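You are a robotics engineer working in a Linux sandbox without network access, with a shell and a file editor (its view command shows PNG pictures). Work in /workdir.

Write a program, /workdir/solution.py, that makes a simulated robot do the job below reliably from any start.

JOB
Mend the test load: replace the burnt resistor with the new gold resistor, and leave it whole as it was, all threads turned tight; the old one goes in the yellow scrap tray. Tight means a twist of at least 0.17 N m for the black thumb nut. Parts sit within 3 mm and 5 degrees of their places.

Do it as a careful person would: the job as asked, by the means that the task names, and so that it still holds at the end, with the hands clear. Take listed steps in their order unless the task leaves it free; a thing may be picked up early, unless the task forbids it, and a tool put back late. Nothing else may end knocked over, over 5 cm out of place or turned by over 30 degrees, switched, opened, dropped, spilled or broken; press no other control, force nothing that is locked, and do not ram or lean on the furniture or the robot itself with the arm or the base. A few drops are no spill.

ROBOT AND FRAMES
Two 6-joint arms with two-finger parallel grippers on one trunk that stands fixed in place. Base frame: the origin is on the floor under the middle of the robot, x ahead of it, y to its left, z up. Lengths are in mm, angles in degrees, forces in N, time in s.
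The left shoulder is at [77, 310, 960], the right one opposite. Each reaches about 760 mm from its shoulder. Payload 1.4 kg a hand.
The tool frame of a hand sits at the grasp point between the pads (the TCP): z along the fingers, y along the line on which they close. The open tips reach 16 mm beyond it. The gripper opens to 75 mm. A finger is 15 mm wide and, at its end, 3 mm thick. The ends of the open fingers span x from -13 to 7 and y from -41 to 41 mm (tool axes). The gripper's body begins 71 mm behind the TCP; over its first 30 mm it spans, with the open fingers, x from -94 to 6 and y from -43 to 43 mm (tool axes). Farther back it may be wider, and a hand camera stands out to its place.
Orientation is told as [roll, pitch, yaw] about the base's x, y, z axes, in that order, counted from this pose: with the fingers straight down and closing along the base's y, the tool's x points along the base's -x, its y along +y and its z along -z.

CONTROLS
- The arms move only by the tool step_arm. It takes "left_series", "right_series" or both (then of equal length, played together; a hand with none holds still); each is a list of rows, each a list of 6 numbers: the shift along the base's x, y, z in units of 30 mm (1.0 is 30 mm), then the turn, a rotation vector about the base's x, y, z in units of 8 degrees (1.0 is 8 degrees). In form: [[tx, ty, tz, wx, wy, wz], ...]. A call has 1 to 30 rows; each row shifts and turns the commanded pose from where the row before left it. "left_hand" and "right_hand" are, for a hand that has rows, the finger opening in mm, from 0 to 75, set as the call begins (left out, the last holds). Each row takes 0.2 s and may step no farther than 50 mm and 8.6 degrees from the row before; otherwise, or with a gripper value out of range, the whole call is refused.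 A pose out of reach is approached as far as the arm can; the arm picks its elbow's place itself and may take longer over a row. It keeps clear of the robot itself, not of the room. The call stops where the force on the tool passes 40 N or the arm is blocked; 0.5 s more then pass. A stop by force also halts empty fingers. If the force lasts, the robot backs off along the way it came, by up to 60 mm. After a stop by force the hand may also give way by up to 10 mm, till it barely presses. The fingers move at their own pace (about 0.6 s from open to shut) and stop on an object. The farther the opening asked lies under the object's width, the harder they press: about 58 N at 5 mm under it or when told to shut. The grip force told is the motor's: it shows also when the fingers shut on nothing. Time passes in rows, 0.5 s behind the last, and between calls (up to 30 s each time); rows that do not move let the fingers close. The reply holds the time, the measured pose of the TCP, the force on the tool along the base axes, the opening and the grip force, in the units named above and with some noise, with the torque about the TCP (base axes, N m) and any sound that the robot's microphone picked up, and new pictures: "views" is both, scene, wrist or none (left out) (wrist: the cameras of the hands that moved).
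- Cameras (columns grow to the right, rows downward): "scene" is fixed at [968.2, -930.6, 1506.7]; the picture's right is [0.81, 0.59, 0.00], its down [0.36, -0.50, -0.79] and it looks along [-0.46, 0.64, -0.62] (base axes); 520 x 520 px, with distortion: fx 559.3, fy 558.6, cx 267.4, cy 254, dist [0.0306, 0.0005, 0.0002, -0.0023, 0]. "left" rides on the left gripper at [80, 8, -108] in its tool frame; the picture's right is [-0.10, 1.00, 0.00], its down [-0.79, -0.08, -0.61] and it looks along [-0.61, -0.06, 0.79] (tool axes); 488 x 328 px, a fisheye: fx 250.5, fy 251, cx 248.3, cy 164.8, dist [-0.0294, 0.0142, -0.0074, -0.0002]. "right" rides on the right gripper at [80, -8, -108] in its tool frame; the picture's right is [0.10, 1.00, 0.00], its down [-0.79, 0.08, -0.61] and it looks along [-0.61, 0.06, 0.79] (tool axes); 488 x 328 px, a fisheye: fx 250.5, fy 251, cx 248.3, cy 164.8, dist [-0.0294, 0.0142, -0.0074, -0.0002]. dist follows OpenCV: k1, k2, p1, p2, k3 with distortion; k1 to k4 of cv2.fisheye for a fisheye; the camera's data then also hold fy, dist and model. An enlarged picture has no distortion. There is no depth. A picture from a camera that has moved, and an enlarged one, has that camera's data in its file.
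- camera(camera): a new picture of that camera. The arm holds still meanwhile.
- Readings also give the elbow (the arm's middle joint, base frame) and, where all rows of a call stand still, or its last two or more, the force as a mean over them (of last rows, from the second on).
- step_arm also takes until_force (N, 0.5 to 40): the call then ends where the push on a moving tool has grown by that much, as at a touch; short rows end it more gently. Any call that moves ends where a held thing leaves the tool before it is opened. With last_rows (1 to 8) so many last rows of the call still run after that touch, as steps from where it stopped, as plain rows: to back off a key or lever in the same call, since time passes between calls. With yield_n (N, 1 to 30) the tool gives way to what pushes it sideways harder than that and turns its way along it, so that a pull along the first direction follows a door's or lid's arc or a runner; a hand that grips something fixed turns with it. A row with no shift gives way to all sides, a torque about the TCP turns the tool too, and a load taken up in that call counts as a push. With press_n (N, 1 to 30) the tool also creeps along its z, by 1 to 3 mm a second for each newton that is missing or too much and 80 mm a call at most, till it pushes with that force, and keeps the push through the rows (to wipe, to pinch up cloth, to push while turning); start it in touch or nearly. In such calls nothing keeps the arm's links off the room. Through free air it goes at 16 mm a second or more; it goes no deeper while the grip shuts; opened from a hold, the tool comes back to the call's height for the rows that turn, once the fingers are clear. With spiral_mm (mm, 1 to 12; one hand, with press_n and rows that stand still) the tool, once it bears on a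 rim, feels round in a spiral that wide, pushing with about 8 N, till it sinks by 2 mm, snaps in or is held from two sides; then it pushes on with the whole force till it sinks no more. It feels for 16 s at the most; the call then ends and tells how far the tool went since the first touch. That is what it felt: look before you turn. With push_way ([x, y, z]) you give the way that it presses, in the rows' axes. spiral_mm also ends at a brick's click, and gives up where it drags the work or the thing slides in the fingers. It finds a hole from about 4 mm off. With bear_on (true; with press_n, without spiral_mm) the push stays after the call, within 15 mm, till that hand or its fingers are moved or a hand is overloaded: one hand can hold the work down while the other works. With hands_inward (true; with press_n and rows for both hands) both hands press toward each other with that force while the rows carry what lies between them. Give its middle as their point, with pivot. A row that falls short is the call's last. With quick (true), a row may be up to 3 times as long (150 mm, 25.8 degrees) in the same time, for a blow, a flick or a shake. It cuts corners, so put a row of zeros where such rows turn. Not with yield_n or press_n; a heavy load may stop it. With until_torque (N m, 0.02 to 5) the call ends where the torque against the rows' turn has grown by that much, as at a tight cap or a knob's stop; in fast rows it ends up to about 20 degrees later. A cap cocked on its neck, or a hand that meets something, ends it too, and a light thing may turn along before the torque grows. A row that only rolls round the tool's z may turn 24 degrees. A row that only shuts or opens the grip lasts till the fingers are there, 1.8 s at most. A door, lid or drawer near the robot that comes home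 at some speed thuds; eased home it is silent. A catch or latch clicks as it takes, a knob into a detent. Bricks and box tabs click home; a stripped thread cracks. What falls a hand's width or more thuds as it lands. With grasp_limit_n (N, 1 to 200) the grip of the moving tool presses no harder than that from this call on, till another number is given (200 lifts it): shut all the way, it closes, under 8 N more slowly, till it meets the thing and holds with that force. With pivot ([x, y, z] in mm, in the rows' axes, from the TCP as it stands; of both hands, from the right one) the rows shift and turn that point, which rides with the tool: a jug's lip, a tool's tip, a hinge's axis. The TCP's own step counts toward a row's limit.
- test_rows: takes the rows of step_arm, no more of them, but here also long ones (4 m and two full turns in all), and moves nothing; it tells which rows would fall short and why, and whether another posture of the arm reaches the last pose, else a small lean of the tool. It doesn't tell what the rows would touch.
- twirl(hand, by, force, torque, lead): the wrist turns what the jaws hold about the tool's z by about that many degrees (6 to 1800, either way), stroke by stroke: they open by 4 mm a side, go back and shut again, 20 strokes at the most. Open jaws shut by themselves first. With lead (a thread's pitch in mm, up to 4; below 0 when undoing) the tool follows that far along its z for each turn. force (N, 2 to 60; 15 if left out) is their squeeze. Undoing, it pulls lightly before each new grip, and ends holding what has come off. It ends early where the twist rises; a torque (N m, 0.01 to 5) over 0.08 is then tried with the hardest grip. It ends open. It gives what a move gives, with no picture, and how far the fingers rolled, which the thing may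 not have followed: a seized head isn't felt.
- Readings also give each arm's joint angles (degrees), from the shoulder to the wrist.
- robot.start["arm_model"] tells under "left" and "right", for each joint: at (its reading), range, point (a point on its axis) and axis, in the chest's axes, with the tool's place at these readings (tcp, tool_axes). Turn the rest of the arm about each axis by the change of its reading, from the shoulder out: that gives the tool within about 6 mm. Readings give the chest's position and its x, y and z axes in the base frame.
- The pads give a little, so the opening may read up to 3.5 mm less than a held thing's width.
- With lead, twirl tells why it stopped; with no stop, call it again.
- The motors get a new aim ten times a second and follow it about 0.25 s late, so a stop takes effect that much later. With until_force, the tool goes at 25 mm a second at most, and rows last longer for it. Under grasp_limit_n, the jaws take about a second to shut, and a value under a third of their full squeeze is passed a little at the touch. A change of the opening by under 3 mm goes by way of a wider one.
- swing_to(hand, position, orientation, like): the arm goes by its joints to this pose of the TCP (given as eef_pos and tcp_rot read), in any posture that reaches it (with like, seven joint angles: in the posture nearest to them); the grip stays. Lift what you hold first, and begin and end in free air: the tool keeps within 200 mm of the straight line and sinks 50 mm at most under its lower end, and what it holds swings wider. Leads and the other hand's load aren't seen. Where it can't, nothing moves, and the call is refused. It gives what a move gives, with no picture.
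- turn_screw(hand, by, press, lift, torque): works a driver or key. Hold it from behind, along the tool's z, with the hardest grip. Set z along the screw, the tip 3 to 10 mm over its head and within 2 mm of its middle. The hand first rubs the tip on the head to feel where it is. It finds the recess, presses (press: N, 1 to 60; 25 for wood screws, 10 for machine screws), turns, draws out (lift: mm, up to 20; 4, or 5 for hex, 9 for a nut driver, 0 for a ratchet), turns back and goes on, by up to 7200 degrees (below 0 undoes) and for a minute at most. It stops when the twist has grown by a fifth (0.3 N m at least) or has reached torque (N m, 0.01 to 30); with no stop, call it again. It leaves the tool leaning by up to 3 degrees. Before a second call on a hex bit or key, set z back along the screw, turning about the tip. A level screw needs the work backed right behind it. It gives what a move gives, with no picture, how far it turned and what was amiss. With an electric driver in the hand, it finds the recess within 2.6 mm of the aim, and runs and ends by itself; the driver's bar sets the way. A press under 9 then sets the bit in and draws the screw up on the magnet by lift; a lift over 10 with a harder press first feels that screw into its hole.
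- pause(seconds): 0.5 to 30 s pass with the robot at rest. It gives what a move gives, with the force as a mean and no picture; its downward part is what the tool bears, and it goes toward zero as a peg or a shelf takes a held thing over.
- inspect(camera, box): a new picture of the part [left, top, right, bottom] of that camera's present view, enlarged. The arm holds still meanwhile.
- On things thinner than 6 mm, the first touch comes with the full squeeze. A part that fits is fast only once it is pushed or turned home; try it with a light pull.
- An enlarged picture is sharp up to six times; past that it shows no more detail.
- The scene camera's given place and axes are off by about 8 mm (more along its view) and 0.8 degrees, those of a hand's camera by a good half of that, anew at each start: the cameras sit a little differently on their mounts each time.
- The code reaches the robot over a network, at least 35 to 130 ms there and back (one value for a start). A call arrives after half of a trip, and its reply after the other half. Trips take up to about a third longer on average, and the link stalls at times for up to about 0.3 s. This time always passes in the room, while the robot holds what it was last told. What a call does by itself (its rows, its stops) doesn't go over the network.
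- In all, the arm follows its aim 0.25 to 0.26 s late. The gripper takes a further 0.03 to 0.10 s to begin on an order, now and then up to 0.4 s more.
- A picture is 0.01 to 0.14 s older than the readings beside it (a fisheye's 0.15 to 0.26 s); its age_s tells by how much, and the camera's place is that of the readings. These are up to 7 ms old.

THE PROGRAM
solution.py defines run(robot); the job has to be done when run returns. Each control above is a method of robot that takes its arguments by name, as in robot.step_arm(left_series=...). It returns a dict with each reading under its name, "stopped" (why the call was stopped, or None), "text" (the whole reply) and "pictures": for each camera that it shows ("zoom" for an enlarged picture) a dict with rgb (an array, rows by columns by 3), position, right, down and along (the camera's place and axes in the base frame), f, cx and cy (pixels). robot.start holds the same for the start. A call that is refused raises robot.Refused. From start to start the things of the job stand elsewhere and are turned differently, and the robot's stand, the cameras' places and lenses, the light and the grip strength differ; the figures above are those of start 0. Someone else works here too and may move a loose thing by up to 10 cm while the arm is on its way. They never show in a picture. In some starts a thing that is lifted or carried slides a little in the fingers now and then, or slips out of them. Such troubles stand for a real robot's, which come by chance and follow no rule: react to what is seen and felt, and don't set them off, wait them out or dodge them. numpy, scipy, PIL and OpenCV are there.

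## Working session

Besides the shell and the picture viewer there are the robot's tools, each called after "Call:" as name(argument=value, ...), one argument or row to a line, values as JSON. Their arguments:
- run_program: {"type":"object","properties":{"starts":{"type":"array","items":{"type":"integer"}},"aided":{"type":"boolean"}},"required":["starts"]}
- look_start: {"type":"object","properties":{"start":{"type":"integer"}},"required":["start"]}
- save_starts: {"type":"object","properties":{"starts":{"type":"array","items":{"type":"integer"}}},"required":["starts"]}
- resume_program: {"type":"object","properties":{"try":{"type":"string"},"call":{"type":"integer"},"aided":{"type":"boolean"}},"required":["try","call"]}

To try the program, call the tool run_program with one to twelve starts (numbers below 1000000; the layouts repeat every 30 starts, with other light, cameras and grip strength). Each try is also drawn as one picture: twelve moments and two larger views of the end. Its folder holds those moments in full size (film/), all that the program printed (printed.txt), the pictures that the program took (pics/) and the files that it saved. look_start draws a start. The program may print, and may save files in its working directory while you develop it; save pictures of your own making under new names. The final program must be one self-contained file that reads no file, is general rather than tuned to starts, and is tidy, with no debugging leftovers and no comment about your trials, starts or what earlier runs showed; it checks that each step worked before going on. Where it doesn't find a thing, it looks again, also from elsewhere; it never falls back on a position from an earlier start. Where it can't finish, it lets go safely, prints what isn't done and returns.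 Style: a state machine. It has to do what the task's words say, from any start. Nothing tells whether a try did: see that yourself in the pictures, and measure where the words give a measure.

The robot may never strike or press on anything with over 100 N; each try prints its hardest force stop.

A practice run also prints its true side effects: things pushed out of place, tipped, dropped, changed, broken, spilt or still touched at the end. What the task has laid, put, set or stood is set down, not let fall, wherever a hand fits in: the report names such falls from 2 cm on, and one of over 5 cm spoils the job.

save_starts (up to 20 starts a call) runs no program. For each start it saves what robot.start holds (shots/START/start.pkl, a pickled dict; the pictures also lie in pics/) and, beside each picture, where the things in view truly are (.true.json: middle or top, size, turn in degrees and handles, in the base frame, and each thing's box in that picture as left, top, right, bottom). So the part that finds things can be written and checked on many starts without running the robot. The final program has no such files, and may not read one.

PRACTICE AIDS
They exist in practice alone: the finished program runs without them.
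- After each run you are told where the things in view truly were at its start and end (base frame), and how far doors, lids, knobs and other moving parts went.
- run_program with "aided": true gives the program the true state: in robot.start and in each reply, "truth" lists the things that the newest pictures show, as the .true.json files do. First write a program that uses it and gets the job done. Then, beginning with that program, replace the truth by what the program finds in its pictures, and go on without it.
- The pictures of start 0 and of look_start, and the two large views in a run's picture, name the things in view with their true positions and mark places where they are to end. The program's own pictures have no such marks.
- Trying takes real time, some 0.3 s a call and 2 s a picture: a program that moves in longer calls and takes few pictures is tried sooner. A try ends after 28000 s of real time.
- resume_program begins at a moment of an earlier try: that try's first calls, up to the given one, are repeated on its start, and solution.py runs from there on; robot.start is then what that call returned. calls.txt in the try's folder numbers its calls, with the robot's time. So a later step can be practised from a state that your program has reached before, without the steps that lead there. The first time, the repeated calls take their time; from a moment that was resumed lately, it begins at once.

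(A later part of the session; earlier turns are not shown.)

```bash
cd /workdir && cat src/g_bench.py
```

```text
# ------------------------------------------------------------------ the things on the bench

def is_red(r, g, b):
    return (r > 1.7 * g) & (r > 1.7 * b) & (r > 50)


def is_gold(r, g, b):
    return (r > 1.7 * b) & (g > 1.45 * b) & (g > .55 * r) & (r > 50)


def is_teal(r, g, b):
    return (g > 1.3 * r) & (b > 1.3 * r)


def is_dark(r, g, b):
    brightest = np.maximum(r, np.maximum(g, b))
    return brightest < .6 * cv2.medianBlur(np.clip(brightest, 0, 255).astype(np.uint8), 41)


def patches(mask):
    """The rows and columns of each connected patch of a mask, the largest first."""
    count, labels = cv2.connectedComponents(mask.astype(np.uint8))
    return [np.argwhere(labels == 1 + index) for index in np.argsort(-np.bincount(labels.ravel())[1:])[:30]]


def outline_of(points, shape):
    """Middle and size of the least rectangle round level points, and the heading that lays a shape along it."""
    middle, size, angle = cv2.minAreaRect(points[:, :2].astype(np.float32))
    extent = np.ptp(shape.corners, axis=0)
    return np.array(middle), np.sort(size), wrap(angle + 90 * ((size[0] > size[1]) != (extent[0] > extent[1])), 180)


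def misfit(shape, a, b):
    """How far, at most, a shape's corners lie apart in two poses: sideways and in height."""
    shifts = apply(a, shape.corners) - apply(b, shape.corners)
    return np.hypot(*shifts[:, :2].T).max(), np.abs(shifts[:, 2]).max()


def rolled(place, angle, yaw=0.0):
    """A resistor's pose after a roll about its long axis and a turn about its own upright."""
    return place @ about(10 * UP, [angle, 0, 0]) @ flat(0, 0, 0, yaw)


def label_of(view, place):
    """The print on a resistor's label, with a mean of zero and a norm of one."""
    grid = np.stack(np.meshgrid(np.arange(-22, 22.1, .5), np.arange(-5, 5.1, .5), [20.5]), -1)[:, :, 0]
    ink = cv2.GaussianBlur(view.colours(apply(place, grid))[..., :2].sum(2), (0, 0), 1.6)
    return unit(ink - ink.mean() + 1e-6)


Grip = namedtuple("Grip", "yaw width opening tips")    # tips: their height over the part's underside
Way = namedtuple("Way", "cost grip hold")              # hold: the part's pose in the tool frame
Goal = namedtuple("Goal", "cost pose")


class Part:
    """A loose thing. entry: how far it rises from its seat before it is free. support: what a fit of it must have."""

    def __init__(self, name, shape, colour, support, grips=(), seat=None, entry=0.0):
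        self.name, self.shape, self.colour, self.support, self.grips = name, shape, colour, support, grips
        self.seat, self.entry, self.seated = seat, entry, seat is not None
        self.place, self.hold = seat, None
        self.rise = 0.0    # of a nut: how far up its thread the strokes have taken it


MAP_STEP = 2.0
MAP = np.stack(np.meshgrid(np.arange(-200, 201, MAP_STEP), np.arange(-360, 551, MAP_STEP), indexing="ij"), -1)
OFF_BOARD = (np.abs(MAP - [-10, 0]) - [85, 235]).max(2)
LOOKOUTS = ((-30, 150), (-30, -100), (-90, 20), (0, 300), (70, 60), (50, -200), (-90, 250), (-90, -200))
LEVELS = (BOARD_TOP, 0.0, SOCKET_FLOOR, SINK_SEAT, NUT_SEAT)
LEANS = (22, 15, 29, 8, 36, 40, 43, 46, -24, -34)


class Bench:
    """Knows where the things are, looks for them and plans the hand's way among them."""

    def __init__(self, arm):
        self.arm, self.case, self.sound, self.label = arm, case_shape(()), [], None
        across = [Grip(yaw, 18, 32, 10.5) for yaw in (0, 180)]
        along = [Grip(yaw, 56, 72, tips) for tips in (4, 9) for yaw in (-90, 90)]
        self.nuts = [Part(f"{name} thumb nut", NUT, is_dark, .4, [Grip(yaw, 24, 44, 3.5) for yaw in range(0, 360, 30)],
                          flat(0, side * STUD_Y, NUT_SEAT), STUD_TOP - NUT_SEAT)
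                     for name, side in (("left", 1), ("right", -1))]
        self.cover = Part("cover", COVER, is_red, .6, [Grip(yaw, 56, 72, 7.5) for yaw in (0, 180)],
                          flat(0, 0, COVER_SEAT), STUD_TOP - COVER_SEAT)
        self.sink = Part("heat sink", SINK, is_dark, .25, [Grip(yaw, 36, 54, 3.5) for yaw in (-90, 90)],
                         flat(0, 0, SINK_SEAT), STUD_TOP - SINK_SEAT)
        self.burnt = Part("burnt resistor", BURNT, is_dark, .3, across + along, None, SOCKET_RIM - SOCKET_FLOOR)
        self.spare = Part("new resistor", RESISTOR, is_gold, .45, across + along, None, SOCKET_RIM - SOCKET_FLOOR)
        self.tray = Part("scrap tray", TRAY_OUTLINE, is_gold, .5)
        self.parts = [*self.nuts, self.cover, self.sink, self.burnt, self.spare, self.tray]

    def where(self, part):
        return part.place if part.hold is None else self.arm.tool @ part.hold

    def others(self, part=None):
        """The shapes and poses of the case and of all known things but this one."""
        return [(self.case, np.eye(4))] + [(TRAY if other is self.tray else other.shape, self.where(other))
                                           for other in self.parts if other is not part and other.place is not None]

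    # ---- seeing

    def fit_case(self, search):
        """A view of the cover, or of the case while that is open, its fit, and its pose in the work frame."""
        if self.cover.seated:
            shape, place, others = COVER, self.cover.seat, self.others(self.cover)
        else:
            shape, place, others = self.case, np.eye(4), self.others()[1:]
        for reach in (search, search + 12):
            view = self.arm.look_at(apply(place, shape.corners), reach + 4)
            fit = view.fit(shape, place, [6, 6, 6, 2, 2, 2], others, reach, reach / 4, 1.5 + reach / 8)
            if fit.support > .6 and fit.count > 70:
                return view, fit, place
        raise Setback("the case does not show where it should be")

    def sight_case(self, search=4.0):
        """Corrects the calibration by a look at the case. Returns the view."""
        view, fit, place = self.fit_case(search)
        self.arm.calibration.learn(view, fit, place)
        return view

    def height_over_case(self):
        """The height of the fingers in the case's own frame, even if that is off the board."""
        view, fit, place = self.fit_case(6)
        return apply(place @ inverse(fit.pose) @ view.tool, GRIP_POINT)[2]

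    def sight_stud(self, nut):
        """Sets a nut's seat by its stud, which has play in the cover's hole."""
        view = self.sight_case(8)
        fit = view.fit(STUD, nut.seat, [2, 2, .05, .05, .05, .05], [(nut.shape, self.where(nut))], 2.5)
        if fit.support > .4:
            nut.seat = flat(*fit.pose[:2, 3], NUT_SEAT)

    def fitted(self, part, view, guess, search, slant):
        """A part's fit to a picture. slant: by how many degrees it may lean otherwise than guessed."""
        spread, others = [search, search, 2 + slant / 2, slant, slant, max(search, slant)], self.others(part)
        in_seat = part.seat is not None and length((guess - part.seat)[:3, 3]) < 5
        if part is not self.spare or part.hold is not None or in_seat:
            return view.fit(part.shape, guess, spread, others, search, 0 if part.shape is NUT else search)
        block = view.fit(BLOCK, guess, spread, others, search, search, 2.5)
        if self.label is None or block.support < .3:
            return block
        doubts = np.arange(-3, 4) * min(2 * slant, 8) if slant > 1 else [0]
        _, place = max(((doubt, rolled(block.pose, roll + doubt, yaw))
                        for roll, doubt, yaw in product((0, 90, -90, 180), doubts, (0, 180))),
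                       key=lambda choice: self.likeness(view, choice[1]) - abs(choice[0]) / 200)
        return view.fit(RESISTOR, place, [2, 2, 2, 3, 3, 3], others)

    def likeness(self, view, place):
        """How well the new resistor's label agrees with a pose. A face that can't be seen may bear it."""
        if unit(view.eye - apply(place, 20 * UP)) @ place[:3, 2] < .25:
            return .4 + .05 * place[2, 2]
        return max((label_of(view, place @ pose([x, y, 0])) * self.label).sum()
                   for x, y in product((-1.5, 0, 1.5), (-1, 0, 1)))

    def see(self, part, search=5.0):
        """Measures a part's pose near the one that it is thought to have. Returns the view."""
        guess = self.where(part)
        level = part.hold is None and tilt(resting(part)) < .1
        for reach, slant in ((search, .7 if level else 3), (search + 10, 12)):
            view = self.arm.look_at(apply(guess, part.shape.corners), reach + 6)
            fit = self.fitted(part, view, guess, reach, slant)
            if fit.support > part.support and fit.count > 20:
                self.take(part, view, fit)
                return view
        raise Setback(f"the {part.name} does not show where it should be")

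    def take(self, part, view, fit):
        """Notes a part's fitted pose. One that lies nearly level is taken to lie level, a small one on its ground."""
        part.place, small = fit.pose, part.shape in (NUT, RESISTOR, BURNT)
        if part.hold is not None:
            part.hold = inverse(view.tool) @ fit.pose
        elif tilt(resting(part)) < (5 if small else 2):
            middle = apply(fit.pose, part.shape.corners.mean(0))
            part.place = about(middle, np.degrees(np.cross(resting(part)[:3, 2], UP))) @ fit.pose
            ground = BOARD_TOP * (BOARD.gaps(np.array([[*middle[:2], 4]]))[0] < 0)
            over, ray = apply(part.place, part.shape.corners)[:, 2].min() - ground, middle - view.eye
            if small and abs(over) < 6.5 and not is_in_case(middle):
                part.place = pose(-over * ray / ray[2]) @ part.place

    def look_down_on(self, point, height=160.0, square=False):
        """Brings the camera over a point: facing away from the arm's foot, or square to the work frame."""
        point = np.r_[point[:2], height]
        yaw = 0.0 if square else self.arm.bearing(point)
        spot = point - 55 * rot([0, 0, yaw])[:, 0]
        empty = all(part.hold is None for part in self.parts)
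        self.travel(self.arm.over(spot, yaw - self.arm.bearing(spot)), 0 if empty and square else None)

    def ground(self, view, level, others=()):
        """The bench as seen from straight above: red, green and blue at a level, and where that level shows."""
        points = np.dstack([MAP, np.full(MAP.shape[:2], level)])
        return view.colours(points).transpose(2, 0, 1)[:3], view.sees(points.reshape(-1, 3), others).reshape(MAP.shape[:2])

    def guesses(self, part, view):
        """For each patch of the part's colour and about its size, the poses that the part may have."""
        size = np.sort(np.ptp(part.shape.corners, axis=0)[:2])
        half = part.shape.corners[:, 2].max() / 2
        known = [(TRAY_OUTLINE if shape is TRAY and part is not self.burnt else shape, place)
                 for shape, place in self.others(part) if shape is not self.case or part is self.tray]
        known += [(RESISTOR, place) for place in self.sound]
        colours, seen = self.ground(view, BOARD_TOP + half, [(shape, place) for shape, place in known
                                                             if shape is not COVER or part.shape is not NUT])
        found = []
        for patch in patches(cv2.morphologyEx((part.colour(*colours) & seen).astype(np.uint8), cv2.MORPH_CLOSE, None)):
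            middle, extent, yaw = outline_of(MAP[tuple(patch.T)], part.shape)
            if (extent > .6 * size).all() and (extent < 1.25 * size + 25).all():
                pixel = view.project(np.r_[middle, BOARD_TOP + half])
                spots = [view.on_plane(pixel, level + half)[0] - half * UP for level in LEVELS]
                places = [flat(*spot, yaw) for spot in spots if spot[2] < 10 or is_in_case(spot)]
                found.append((np.abs(np.log(extent / (size + 4))).sum(), places))
        return [places for _, places in sorted(found, key=lambda item: item[0])[:4]]

    def find(self, part, first):
        """Looks for a part near a first spot, and then all over the bench."""
        part.place, part.seated = None, False
        for spot in [first, *sorted(LOOKOUTS, key=lambda spot: length(np.subtract(first, spot)))]:
            self.look_down_on(spot)
            for places in self.guesses(part, self.arm.look()):
                view = self.arm.look_at(np.vstack([apply(place, part.shape.corners) for place in places]), 20)
                fit = best(self.fitted(part, view, place, 10, 12) for place in places)
                if fit.support > part.support and fit.count > 20:
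                    self.take(part, view, fit)
                    return self.judge_seat(part, view)
        raise Setback(f"the {part.name} is not to be found")

    def locate(self, part):
        """Makes sure where a part lies, and whether it is in its seat."""
        if part.place is not None:
            self.look_down_on(part.place[:2, 3], part.place[2, 3] + 90)
            with suppress(Setback):
                if is_in_case(part.place[:3, 3]):
                    view = self.sight_case(8)
                    if part is self.burnt and part.seated and self.is_sooty(view, part.seat):
                        return
                return self.judge_seat(part, self.see(part, 8))
        self.find(part, LOOKOUTS[0] if part.place is None else part.place[:2, 3])

    def is_sooty(self, view, place):
        """Whether the top of a resistor at this place is much darker than those of the sound ones."""
        top = np.stack(np.meshgrid(np.linspace(-24, 24, 13), np.linspace(-6, 6, 5), [20]), -1)[:, :, 0]
        shades = [np.median(view.colours(apply(flat(0, y, SOCKET_FLOOR), top))[..., 1]) for y in SOCKET_YS]
        return np.median(view.colours(apply(place, top))[..., 1]) < .45 * max(shades)

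    def judge_seat(self, part, view):
        """Notes whether a part just seen is in its seat; for a nut, whether it is on its stud and how high."""
        if part.seat is None:
            return
        middle = part.shape.corners.mean(0)
        ray, target = apply(part.place, middle) - view.eye, apply(part.seat, middle)
        if part.shape is NUT:
            offset = view.eye + ray * ((target - view.eye)[:2] @ ray[:2]) / (ray[:2] @ ray[:2]) - target
            part.seated = length(offset[:2]) < 3.5 and -3.5 < offset[2] < THREAD_LENGTH + 4.5
            place = raised(part.seat, offset[2])
        else:
            depth = np.clip(length(target - view.eye) - length(ray), -2.5, 2.5)
            sideways, upward = min(misfit(part.shape, pose(depth * unit(ray)) @ part.place, part.seat @ flat(0, 0, 0, turn))
                                   for turn in (0, 180))
            part.seated, place = sideways < 2.5 and upward < 2, part.seat
        if part.seated:
            part.place = place

    def read_sockets(self):
        """Tells the burnt resistor from the sound ones by the ends that show beside the heat sink."""
        view = self.sight_case(8)
        end = np.stack(np.meshgrid(np.linspace(-26, -21, 4), np.linspace(-5, 5, 5), [SINK_SEAT]), -1)[:, :, 0]
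        golds = [np.mean(view.colours(end + [0, y, 0]) @ GOLD) for y in SOCKET_YS]
        sound = [y for y, gold in zip(SOCKET_YS, golds) if gold > .5 * max(golds)]
        if len(sound) != len(SOCKET_YS) - 1:
            raise Setback("the burnt resistor is not to be told from the others")
        self.case, self.sound = case_shape(sound), [flat(0, y, SOCKET_FLOOR) for y in sound]
        self.burnt.seat = self.burnt.place = self.spare.seat = flat(0, SOCKET_YS[np.argmin(golds)], SOCKET_FLOOR)
        self.burnt.seated = True

    def read_label(self):
        """Notes how the labels of the sound resistors read."""
        view = self.sight_case(8)
        self.label = unit(sum(label_of(view, place) for place in self.sound))

    # ---- planning

    def free_ground(self, view):
        """For the board's top and for the table, where a part may reach: bare ground, and a little over the board's edge."""
        colours, seen = self.ground(view, BOARD_TOP)
        teal = cv2.morphologyEx(is_teal(*colours).astype(np.uint8), cv2.MORPH_CLOSE, np.ones((5, 5))) > 0
        board = seen & np.where(OFF_BOARD < -6, teal, OFF_BOARD < 14)
        colours, seen = self.ground(view, 0.0)
        shades = np.log(np.stack([cv2.GaussianBlur(colour, (0, 0), 1) for colour in np.maximum(colours, 0)]) + 20)
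        plain = (np.max([np.hypot(*np.gradient(shade)) for shade in shades], 0) < .07) & (np.ptp(shades, axis=0) < .25)
        table = seen & plain & (OFF_BOARD > 0) & (np.abs(MAP[..., 0] + 10) < 105) & (MAP[..., 1] > 0)
        return {BOARD_TOP: cv2.erode(board.astype(np.uint8), np.ones((5, 5))) > 0,
                0.0: cv2.erode(table.astype(np.uint8), np.ones((13, 13))) > 0}

    def attitudes(self, part):
        """The ways, each with its cost, in which a part may be set down.

        The new resistor is to come nearer to the way it goes in. If it lies on a side, it is rolled so far that
        it tips over when let go, or else laid where the hand can roll it.
        """
        if part is not self.spare:
            return [Goal(0, flat(0, 0, 0, yaw)) for yaw in (range(0, 360, 30) if part.shape is NUT else (0, 90, -90))]
        roll = np.degrees(np.arctan2(part.place[2, 1], part.place[2, 2]))
        if abs(roll) < 45:
            return [Goal(abs(yaw) / 10 + 20 * (abs(yaw) > 60), flat(0, 0, 0, yaw)) for yaw in range(-180, 180, 20)]
        lying = 90 * round(roll / 90)
        return [Goal(cost + abs(yaw) / 30, flat(0, 0, 0, yaw) @ pose(rotation=rot([lying - by * np.sign(roll), 0, 0])))
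                for cost, by, yaws in ((0, 70, range(-180, 180, 20)), (8, 60, range(-180, 180, 20)), (60, 0, (0, 180)))
                for yaw in yaws]

    def parking(self, part):
        """Free places near the case where a part can be set down."""
        self.look_down_on((-45, 90 if part.shape is NUT else 240), 190, square=True)
        free, goals = self.free_ground(self.arm.look()), []
        open_ground = (np.abs(MAP) > BRACKETS.corners.max(0)[:2]).any(2).astype(np.uint8)
        for other in self.parts:
            if other is not part and other.place is not None and not other.seated:
                cv2.fillConvexPoly(open_ground, footprint(apply(other.place, other.shape.corners)[:, :2] - MAP[0, 0]), 0)
        room = cv2.distanceTransform(open_ground, cv2.DIST_L2, 5) * MAP_STEP - 22 * (part is self.spare)
        for (cost, attitude), (level, bare) in product(self.attitudes(part), free.items()):
            corners = apply(attitude, part.shape.corners)
            kernel = cv2.fillConvexPoly(np.zeros((111, 111), np.uint8), footprint(corners[:, :2] + 55 * MAP_STEP), 1)
            gaps = cv2.erode(room * bare, kernel, borderValue=0)
            fits = (gaps > 8) & ((OFF_BOARD < -18) | (level == 0))
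            spots = MAP[fits]
            costs = cost + np.hypot(*spots.T) / 20 + np.maximum(25 - gaps[fits], 0) / 2 + 8 * (level == 0)
            for _ in range(5):
                if len(spots):
                    spot = spots[np.argmin(costs)]
                    goals.append(Goal(costs.min(), pose([*spot, level - corners[:, 2].min()]) @ attitude))
                    apart = np.hypot(*(spots - spot).T) > 25
                    spots, costs = spots[apart], costs[apart]
        return goals

    def tray_places(self):
        """Where the burnt resistor can be laid in the tray: flat, or tipped so that the arm reaches farther."""
        tray, goals = self.tray.place, []
        axis = rot([0, 0, self.arm.bearing(tray[:3, 3]) - heading(tray)])[:, 1]
        for x, y, yaw, tip in product((0, -18, 18), (0, -18, 18), range(0, 360, 15), (0, 10, 20)):
            place = pose([x, y, 0], rot(-tip * axis)) @ flat(0, 0, 0, yaw)
            corners = apply(place, BURNT.corners)
            if (np.abs(corners[:, :2]) < [50, 35]).all():
                goals.append(Goal(np.hypot(x, y) / 5 + tip, tray @ raised(place, TRAY_FLOOR - corners[:, 2].min())))
        return goals

    def is_in_tray(self, part):
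        return (np.abs(apply(inverse(self.tray.place) @ part.place, 10 * UP) - [0, 0, 14]) < [50, 35, 10]).all()

    def is_aside(self, part):
        """Whether a part lies low and clear of the case."""
        return part.place[2, 3] < 14 and BRACKETS.gaps(apply(part.place, part.shape.probes()) * [1, 1, 0] + 14 * UP).min() > 2

    def clearance(self, tool, width, part=None, carried=None):
        """The least gap between the hand, with what it carries, and all things but one part."""
        points = apply(tool, hand_probes(round(width)))
        if carried is not None:
            points = np.vstack([points, apply(tool @ carried.hold, carried.shape.probes())])
        points = points[points[:, 2] < max(100, points[:, 2].min() + 1)]
        things = [(BOARD, np.eye(4)), (BRACKETS, np.eye(4)), *self.others(part)]
        return min(points[:, 2].min(), *(shape.gaps(apply(inverse(place), points)).min() for shape, place in things))

    def allows(self, tool, grip, part, gap=2.5):
        """Whether the hand can come down to a pose with its fingers open, and keep a gap from other things.

        A hold that has been taken is never quite the one planned, and so has some slack.
        """
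        slack = 0 if part.hold is None else 4
        return (all(self.arm.margin(raised(tool, height)) > -slack for height in (0, 45))
                and self.clearance(raised(tool, gap + .5 + slack), grip.opening, part) > gap)

    def strain(self, tool):
        yaw, lean, _ = hand_angles(tool)
        return (wrap(yaw - self.arm.bearing(tool[:3, 3])) / 40) ** 2 + abs(lean - LEANS[0]) / 4 + 15 * (lean < 0)

    def ways_to_hold(self, part, leans=LEANS):
        """The holds that the hand can take on a part where it lies."""
        tools = [(grip, resting(part) @ hand_above(grip.tips, grip.yaw, lean)) for grip, lean in product(part.grips, leans)]
        return [Way(self.strain(tool) + 6 * (not self.allows(tool, grip, part, 7)), grip, inverse(tool) @ part.place)
                for grip, tool in tools if self.allows(tool, grip, part)]

    def choose(self, part, ways, goals):
        """The easiest way to hold and the goal pose that go together; None for both if there are none."""
        pairs = [(way, goal, goal.pose @ inverse(way.hold)) for way, goal in product(ways, goals)]
        pairs.sort(key=lambda pair: pair[0].cost + pair[1].cost + self.strain(pair[2]))
        return next(((way, goal.pose) for way, goal, tool in pairs[:2000] if self.allows(tool, way.grip, part)),
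                    (None, None))

    def travel(self, target, opening=None):
        """Moves to a pose, as low over the things in between as is safe."""
        arm = self.arm
        carried = next((part for part in self.parts if part.hold is not None), None)
        heights = [apply(tool, GRIP_POINT)[2] for tool in (arm.tool, target)]
        for level in np.arange(min(heights), 130, 12).tolist() + [130]:
            corners = [arm.above(tool, level - height) for tool, height in zip((arm.tool, target), heights)]
            if all(self.clearance(tool, max(arm.width, opening or 0), carried, carried) > 12
                   for tool in arm.path(*corners, 15, 15)):
                break
        arm.go(*corners, target, opening=opening)


def is_in_case(point):
    return (np.abs(point[:2]) < [50, 92]).all()


def resting(part):
    """A part's pose; for a resistor, rolled so that the face that it lies on counts as its underside."""
    angles = (0, 90, -90, 180) if part.shape in (RESISTOR, BURNT) else (0,)
    return min((rolled(part.place, angle) for angle in angles), key=tilt)


def footprint(points):
    """The outline of points, in cells of the map."""
    return cv2.convexHull(np.round(points[:, ::-1] / MAP_STEP).astype(np.int32))


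@cache
def hand_probes(width):
    return np.vstack([Shape(finger_solids(width)).probes(4), Shape([GRIPPER_BODY, CAMERA_BODY]).probes(12)])
```

```bash
cd /workdir && cat src/i_job.py
```

```text
# ------------------------------------------------------------------ the job

Step = namedtuple("Step", "words state part", defaults=[None])

CASE_LOOKOUTS = ((330, 130), (330, -20), (420, 60), (260, 250), (260, -100))    # in the base frame
NUDGES = ((0, 0), (1.2, 0), (-1.2, 0), (0, 1), (0, -1), (2.4, 0), (-2.4, 0))
LIGHT_GRIP, FIRM_GRIP, HARD_GRIP = 14, 40, 60
TIGHT = 0.17
TRIES = 7


class Job:
    """The state machine. Each state is a method that returns the next; each step of the agenda names its first."""

    def __init__(self, robot):
        self.robot, self.arm = robot, Arm(robot, "left")
        self.bench = bench = Bench(self.arm)
        self.agenda = [Step("move the right hand out of the way", self.make_room),
                       Step("find the case", self.find_case),
                       Step("calibrate hand and camera", self.calibrate),
                       Step("find the scrap tray and the new resistor", self.survey),
                       *(Step(f"take off the {part.name}", self.take_out, part) for part in (*bench.nuts, bench.cover)),
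                       Step("find the burnt resistor", self.find_burnt),
                       Step("take out the heat sink", self.take_out, bench.sink),
                       Step("read the labels", self.read_labels),
                       Step("put the burnt resistor in the scrap tray", self.scrap, bench.burnt),
                       *(Step(f"fit the {part.name}", self.put_in, part)
                         for part in (bench.spare, bench.sink, bench.cover, *bench.nuts)),
                       Step("take the hand clear", self.withdraw)]
        self.tries = 0
        self.goals = self.goal = self.way = self.swing = None

    @property
    def part(self):
        return self.agenda[0].part

    @property
    def hover(self):
        """The height over their hold at which the fingers are clear of the part."""
        return self.part.shape.corners[:, 2].max() - self.way.grip.tips + 6

    def run(self):
        state = self.begin
        while state:
            try:
                state = state()
            except (Setback, self.robot.Refused) as setback:
                print(f"Could not {self.agenda[0].words}: {setback}")
                self.tries += 1
                state = self.recover if self.tries <= TRIES else self.give_up

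    def begin(self):
        """Starts the present step, or starts it anew."""
        self.tries += 1 / 4
        return self.agenda[0].state if self.tries <= TRIES else self.give_up

    def finish(self):
        del self.agenda[0]
        self.tries = 0
        return self.begin if self.agenda else None

    # ---- getting ready

    def make_room(self):
        right = Arm(self.robot, "right")
        if right.point[1] > -200:
            right.go(pose([230, -300, right.tool[2, 3]], FINGERS_DOWN))
        return self.finish

    def find_case(self):
        """Finds the red cover and sets the work frame by it."""
        arm, calibration = self.arm, self.arm.calibration
        height = apply(self.arm.chain.tool, GRIP_POINT)[2]
        spots = [np.array([x, y, height]) for x, y in CASE_LOOKOUTS]
        for _ in range(2 * len(spots)):
            if not spots:
                break
            spot = spots.pop(0)
            arm.go(arm.over(spot, -arm.bearing(spot)), opening=0)
            view = arm.look()
            red = is_red(*cv2.GaussianBlur(view.image, (0, 0), .8).transpose(2, 0, 1)[:3])
            for patch in patches(cv2.morphologyEx(red.astype(np.uint8), cv2.MORPH_CLOSE, None))[:1]:
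                middle, size, yaw = outline_of(view.on_plane(patch[:, ::-1], view.eye[2] - 300), COVER)
                scale = np.ptp(COVER.corners[:, 1]) / max(size[1], 1)
                guess = flat(*(view.eye + (np.r_[middle, view.eye[2] - 300] - view.eye) * scale), yaw)
                fit = view.fit(COVER, guess, [20, 20, 30, 6, 6, 6], reach=12)
                fit = view.fit(COVER, fit.pose, [20, 20, 30, 6, 6, 6], search=10, reach=3)
                if fit.support > .75 and fit.count > 220:
                    calibration.origin = inverse(flat(*(fit.pose[:3, 3] - COVER_SEAT * UP), heading(fit.pose)))
                    calibration.learn(calibration.place(view), fit._replace(pose=calibration.origin @ fit.pose),
                                      self.bench.cover.seat)
                    return self.finish
                if len(patch) > 400 and .5 < scale < 2 and length(guess[:2, 3] - [70, 0] - spot[:2]) > 60:
                    spots.insert(0, np.r_[guess[:2, 3] - [70, 0], height])
        raise Setback("no red cover is to be seen")

    def calibrate(self):
        """Looks at the case from several sides, and at the fingertips against the bare board."""
        arm, calibration = self.arm, self.arm.calibration
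        for point, turn in (((-20, 40, 170), 15), ((-10, 60, 135), -45), ((-30, -20, 135), 40)):
            arm.go(arm.over(np.array(point, float), turn), opening=60)
            self.bench.sight_case(16)
        tips = fingertip_shape(60)
        for point in ((-50, 160, 70), (-50, 200, 70), (-10, 150, 70), (-10, 200, 70)):
            arm.go(raised(arm.tool, max(120 - arm.point[2], 0)), *(raised(arm.over(np.array(point, float)), h) for h in (50, 0)))
            view = arm.look_at(apply(arm.tool, tips.corners), 20)
            view.camera, view.tool, view.hand = calibration.nominal_mount, np.eye(4), Shape([])
            fit = best(view.fit(tips, pose(depth * unit(GRIP_POINT - view.eye)), [8, 8, 8, .4, .4, .4], search=14)
                       for depth in range(-18, 19, 6))
            if fit.support > .7:
                calibration.camera_shift = GRIP_POINT - apply(fit.pose, GRIP_POINT)
                calibration.update()
                arm.go(raised(arm.tool, 60), arm.over(np.array([-40.0, 40, 135])))
                self.bench.sight_case(12)
                return self.finish
        raise Setback("the fingertips do not show clearly")

    def survey(self):
        for part, lookout in ((self.bench.tray, (-20, -130)), (self.bench.spare, (-40, 120))):
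            self.bench.find(part, lookout)
        return self.finish

    def find_burnt(self):
        self.bench.look_down_on((-10, 0), 130, square=True)
        self.bench.read_sockets()
        return self.finish

    def read_labels(self):
        self.bench.look_down_on((10, 0), 110, square=True)
        self.bench.read_label()
        return self.finish

    # ---- what is to be done with a part

    def take_out(self):
        part, bench = self.part, self.bench
        bench.locate(part)
        if bench.is_aside(part):
            return self.finish
        self.goals = bench.parking(part)
        return self.unscrew if part.shape is NUT and part.seated else self.plan_hold

    def scrap(self):
        part, bench = self.part, self.bench
        bench.locate(part)
        if not part.seated:
            bench.locate(bench.tray)
            if bench.is_in_tray(part):
                return self.finish
        self.goals = bench.tray_places()
        return self.plan_hold

    def put_in(self):
        part, bench = self.part, self.bench
        bench.locate(part)
        turns = range(0, 360, 15) if part.shape is NUT else [0]
        self.goals = [Goal(0, part.seat @ flat(0, 0, 0, turn)) for turn in turns]
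        if part.seated and (part is not bench.spare or self.arm.snapped):
            return self.run_down if part.shape is NUT else self.finish
        leans = [Swing(bench, part).lean] if part.shape is NUT else [lean for lean in LEANS if lean > 0]
        ways = [way for way in bench.ways_to_hold(part, leans) if way.grip.width == part.grips[0].width]
        self.way, _ = bench.choose(part, ways, self.goals)
        if self.way:
            return self.approach
        self.goals = bench.parking(part)
        return self.plan_hold

    # ---- picking and placing

    def plan_hold(self):
        self.way, _ = self.bench.choose(self.part, self.bench.ways_to_hold(self.part), self.goals)
        if not self.way:
            raise Setback(f"there is no way to take hold of the {self.part.name}")
        return self.approach

    def approach(self):
        """Brings the open fingers over the part, and looks whether it still lies as planned."""
        part, bench = self.part, self.bench
        planned = part.place
        for height in (50, self.hover):
            tool = raised(part.place @ inverse(self.way.hold), height)
            if height == 50:
                bench.travel(tool, self.way.grip.opening)
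            else:
                self.arm.go(raised(tool, 6), step=12)
                self.arm.settle(tool, 3)
            if part.seated:
                bench.sight_case()
            else:
                bench.see(part, 8)
            if part.shape is NUT:
                part.place = pose(part.place[:3, 3], planned[:3, :3]) if tilt(part.place) < 1 else part.place
            if max(misfit(part.shape, planned, part.place)) > 10:
                return self.begin
        return self.press_home if part is bench.spare and part.seated else self.grasp

    def grasp(self):
        part, arm = self.part, self.arm
        arm.settle(raised(part.place @ inverse(self.way.hold), self.hover))
        if not arm.feel(-self.hover, 7, 3):
            raise Setback("the fingers met something")
        arm.shut(FIRM_GRIP)
        part.hold = inverse(arm.tool) @ part.place
        self.check_hold()
        return self.lift

    def lift(self):
        """Draws the part straight up, without forcing it."""
        part, arm = self.part, self.arm
        height, snapped = part.entry * part.seated + 8, part.seated and part.shape in (RESISTOR, BURNT)
        if not (self.comes_free(height, 12) if snapped else arm.feel(height, 4, 7)):
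            raise Setback(f"the {part.name} does not come up")
        part.seated = False
        arm.go(raised(arm.tool, 12), step=6)
        return self.carry

    def comes_free(self, height, give):
        """Draws the held part up, and looks whether it has left the case behind."""
        before = self.bench.height_over_case()
        self.arm.feel(height, 3, give)
        return self.bench.height_over_case() - before > 2.2

    def check_hold(self):
        if abs(self.arm.width - self.way.grip.width) > 4:
            raise Setback(f"the fingers do not hold the {self.part.name}")

    def carry(self):
        part, bench = self.part, self.bench
        self.check_hold()
        if part is bench.burnt:
            bench.locate(bench.tray)
            self.goals = bench.tray_places()
        else:
            with suppress(Setback):
                bench.see(part)
        ways = [self.way._replace(hold=part.hold)]
        _, self.goal = bench.choose(part, ways, self.goals)
        if self.goal is None:
            _, self.goal = bench.choose(part, ways, bench.parking(part))
        if self.goal is None:
            raise Setback(f"there is no place to put the {part.name}")
        to_seat = part.seat is not None and length((self.goal - part.seat)[:3, 3]) < 1
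        if to_seat and part.shape is NUT:
            return self.start_thread
        bench.travel(raised(self.goal, part.entry + 20 if to_seat else 30) @ inverse(part.hold))
        self.check_hold()
        return self.insert if to_seat else self.set_down

    def set_down(self):
        """Lowers the part till it rests."""
        part, bench, arm = self.part, self.bench, self.arm
        if part is bench.burnt:
            before = bench.tray.place
            bench.see(bench.tray, 8)
            self.goal = bench.tray.place @ inverse(before) @ self.goal
        else:
            with suppress(Setback):
                bench.see(part)
        tool = self.goal @ inverse(part.hold)
        arm.go(raised(tool, 25), step=8)
        if not arm.feel(tool[2, 3] + 7 - arm.tool[2, 3], 9, 4.5):
            raise Setback("something lies in the way")
        if arm.feel(-21, 2.5, 2.5):
            raise Setback("there is no ground under the part")
        return self.let_go

    def align(self, target):
        """Brings the held part to a pose over the case, looking at both."""
        part, bench = self.part, self.bench
        for attempt in range(7):
            self.check_hold()
            bench.sight_case()
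            bench.see(part)
            if part.shape is NUT:
                target = pose(target[:3, 3], rot([0, 0, heading(part.place)]))
            sideways, upward = misfit(part.shape, part.place, target)
            if attempt and sideways < .65 + .15 * attempt and upward < 2.5:
                return
            self.arm.settle(raised(target, 2 * (upward > 8)) @ inverse(part.hold), .55)
        raise Setback(f"the {part.name} does not come into line")

    def insert(self):
        """Lowers the part into its seat; where it catches, tries a little to the side."""
        part, arm = self.part, self.arm
        for nudge in NUDGES:
            self.align(pose([*nudge, part.entry + 4]) @ self.goal)
            above = arm.tool
            arm.feel(-part.entry - 20, 2.5, 3)
            if self.bench.where(part)[2, 3] - self.goal[2, 3] < 2.8:
                part.seated = part is self.bench.spare
                return self.let_go
            arm.relax()
            arm.feel(above[2, 3] - arm.tool[2, 3], 4, 7)
        raise Setback(f"the {part.name} does not go in")

    def let_go(self):
        """Opens the fingers. A resistor in its socket is let go under the push, as easing that may pull it out."""
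        part, arm = self.part, self.arm
        if not part.seated:
            arm.relax()
        part.place, part.hold = part.seat if part.seated else self.bench.where(part), None
        arm.open(self.way.grip.opening)
        arm.go(raised(arm.tool, 30), step=10)
        return self.begin

    def press_home(self):
        """Presses on the resistor with shut fingers till its socket snaps; if it doesn't, the resistor is set in anew."""
        arm, above = self.arm, raised(self.part.place @ inverse(self.way.hold), self.hover)
        arm.shut(FIRM_GRIP)
        arm.settle(above)
        arm.feel(-22, 2, 9)
        arm.go(above, step=4)
        if arm.snapped:
            return self.begin
        arm.open(self.way.grip.opening)
        return self.grasp

    # ---- the nuts

    def unscrew(self):
        """Turns the nut, stroke by stroke, till it lifts off."""
        nut, swing = self.part, Swing(self.bench, self.part)
        ends = swing.low, swing.high
        swing.measure(*ends, nut.rise + 6, swing.grip.opening)
        if nut.rise:
            nut.rise = swing.rise_seen()
        self.arm.go(swing.at(swing.low, nut.rise), step=4)
        needed = swing.strokes(THREAD_LENGTH - nut.rise + .15)
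        for count in range(needed + swing.strokes(2)):
            swing.stroke(*ends, LIGHT_GRIP if count else HARD_GRIP)
            if count >= needed and self.takes_off(swing):
                return self.carry
            swing.back(*ends, count % 4 == 0)
        raise Setback("the nut does not come off")

    def takes_off(self, swing):
        """Tries the nut with a light pull, and keeps it if it leaves the stud."""
        nut, arm = self.part, self.arm
        start, hold = arm.tool, inverse(arm.tool) @ self.bench.where(nut)
        arm.shut(FIRM_GRIP)
        if not self.comes_free(8, 4):
            arm.go(start, step=3)
            return False
        self.way, nut.hold, nut.seated, nut.rise = Way(0, swing.grip, hold), hold, False, THREAD_LENGTH
        arm.go(raised(arm.tool, 6), step=6)
        return True

    def start_thread(self):
        """Sets the nut on its stud, gives it a first turn and tries whether it holds."""
        nut, arm, bench = self.part, self.arm, self.bench
        swing = Swing(bench, nut, [round(hand_angles(inverse(nut.hold))[1])])
        if swing.span < LEAST_SWING:
            self.goals = bench.parking(nut)
            return self.carry
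        top = THREAD_LENGTH + 6
        bench.travel(swing.at(swing.high, top + 14))
        bench.sight_stud(nut)
        swing.measure(swing.high, swing.low, top + 5)
        for nudge in NUDGES:
            self.align(pose([*nudge, top]) @ nut.seat)
            swing.sight(swing.high)
            swing.hand = inverse(flat(*(nut.seat[:3, 3] + top * UP), swing.high)) @ raised(arm.tool, top + NUT_SEAT - nut.place[2, 3])
            arm.feel(-top, 1.5, 2)
            nut.rise = THREAD_LENGTH - swing.advance
            arm.play(swing.arc(swing.high, swing.low, (THREAD_LENGTH - 2, nut.rise - 2), 8))
            arm.relax()
            if not self.takes_off(swing):
                return self.let_go
            arm.go(swing.at(swing.low, top + 5), swing.at(swing.high, top + 5))
        raise Setback("the thread does not take")

    def run_down(self):
        """Turns the nut down in long strokes, to just short of its seat."""
        nut, arm = self.part, self.arm
        self.swing = swing = Swing(self.bench, nut)
        ends = swing.high, swing.low
        swing.measure(*ends, nut.rise + 6, swing.grip.opening)
        arm.go(swing.at(swing.high, nut.rise), step=4)
        for count in range(swing.strokes(nut.rise - .1)):
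            swing.stroke(*ends, LIGHT_GRIP)
            swing.back(*ends, count % 4 == 0)
        rise = swing.rise_seen()
        if rise < 3.5:
            return self.tighten
        nut.rise = rise - 2
        arm.go(swing.at(swing.high, rise), step=4)
        if self.takes_off(swing):
            return self.carry
        raise Setback("the nut does not go down")

    def tighten(self):
        """Turns the nut on in small steps till the twist, less the joints' friction, is twice well over what is asked."""
        arm, swing = self.arm, self.swing
        self.part.rise, friction, tight = 0.0, [], 0
        for _ in range(swing.strokes(3.5)):
            yaw, twist = swing.high - 6, 0.0
            arm.play([swing.at(swing.high, 0), swing.at(yaw, 0)])
            friction.append(max(swing.twist(), .05))
            arm.shut(HARD_GRIP)
            while yaw > swing.low:
                yaw = max(yaw - (5 if twist > TIGHT / 2 or yaw > swing.high - 12 else 12), swing.low)
                arm.play([swing.at(yaw, 0)])
                twist = swing.twist() - np.mean(friction)
                tight = tight + 1 if twist > 1.6 * TIGHT else 0
                if tight == 2:
                    arm.relax()
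                    arm.open(swing.grip.opening)
                    arm.go(raised(arm.tool, 40), step=10)
                    return self.finish
            swing.back(swing.high, swing.low, True)
        raise Setback("the nut does not get tight")

    # ---- ends and setbacks

    def withdraw(self):
        self.bench.look_down_on((-20, 0), 190)
        print("The test load is mended.")
        return self.finish

    def recover(self):
        """Goes on with a part that is still held and free; else lets go, backs off and starts the step anew."""
        part, arm = self.part, self.arm
        arm.relax()
        if part and part.hold is not None:
            on_stud = part.shape is NUT and length((self.bench.where(part) - part.seat)[:3, 3]) < part.entry + 1
            if abs(arm.width - self.way.grip.width) <= 4 and not on_stud and arm.feel(part.entry + 8, 4, 7):
                part.seated = False
                return self.carry
            arm.relax()
            part.place, part.hold = self.bench.where(part), None
        if arm.squeeze > 3:
            arm.open(min(arm.width + 14, 75))
        arm.go(arm.above(arm.tool, min(130 - arm.point[2], 50)), step=10)
        return self.begin

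    def give_up(self):
        """Sets down what is held, takes the hand clear and tells what is left undone."""
        part, arm = self.part, self.arm
        if part and part.hold is not None:
            with suppress(Setback, self.robot.Refused):
                _, goal = self.bench.choose(part, [self.way._replace(hold=part.hold)], self.bench.parking(part))
                if goal is not None:
                    self.bench.travel(raised(goal, 15) @ inverse(part.hold))
            with suppress(Setback, self.robot.Refused):
                arm.feel(-arm.point[2], 3, 3)
        for move in (arm.relax, lambda: arm.open(min(arm.width + 14, 75)), lambda: arm.go(arm.above(arm.tool, 60), step=10)):
            with suppress(Setback, self.robot.Refused):
                move()
        print("Not done: " + "; ".join(step.words for step in self.agenda))


def run(robot):
    Job(robot).run()
```

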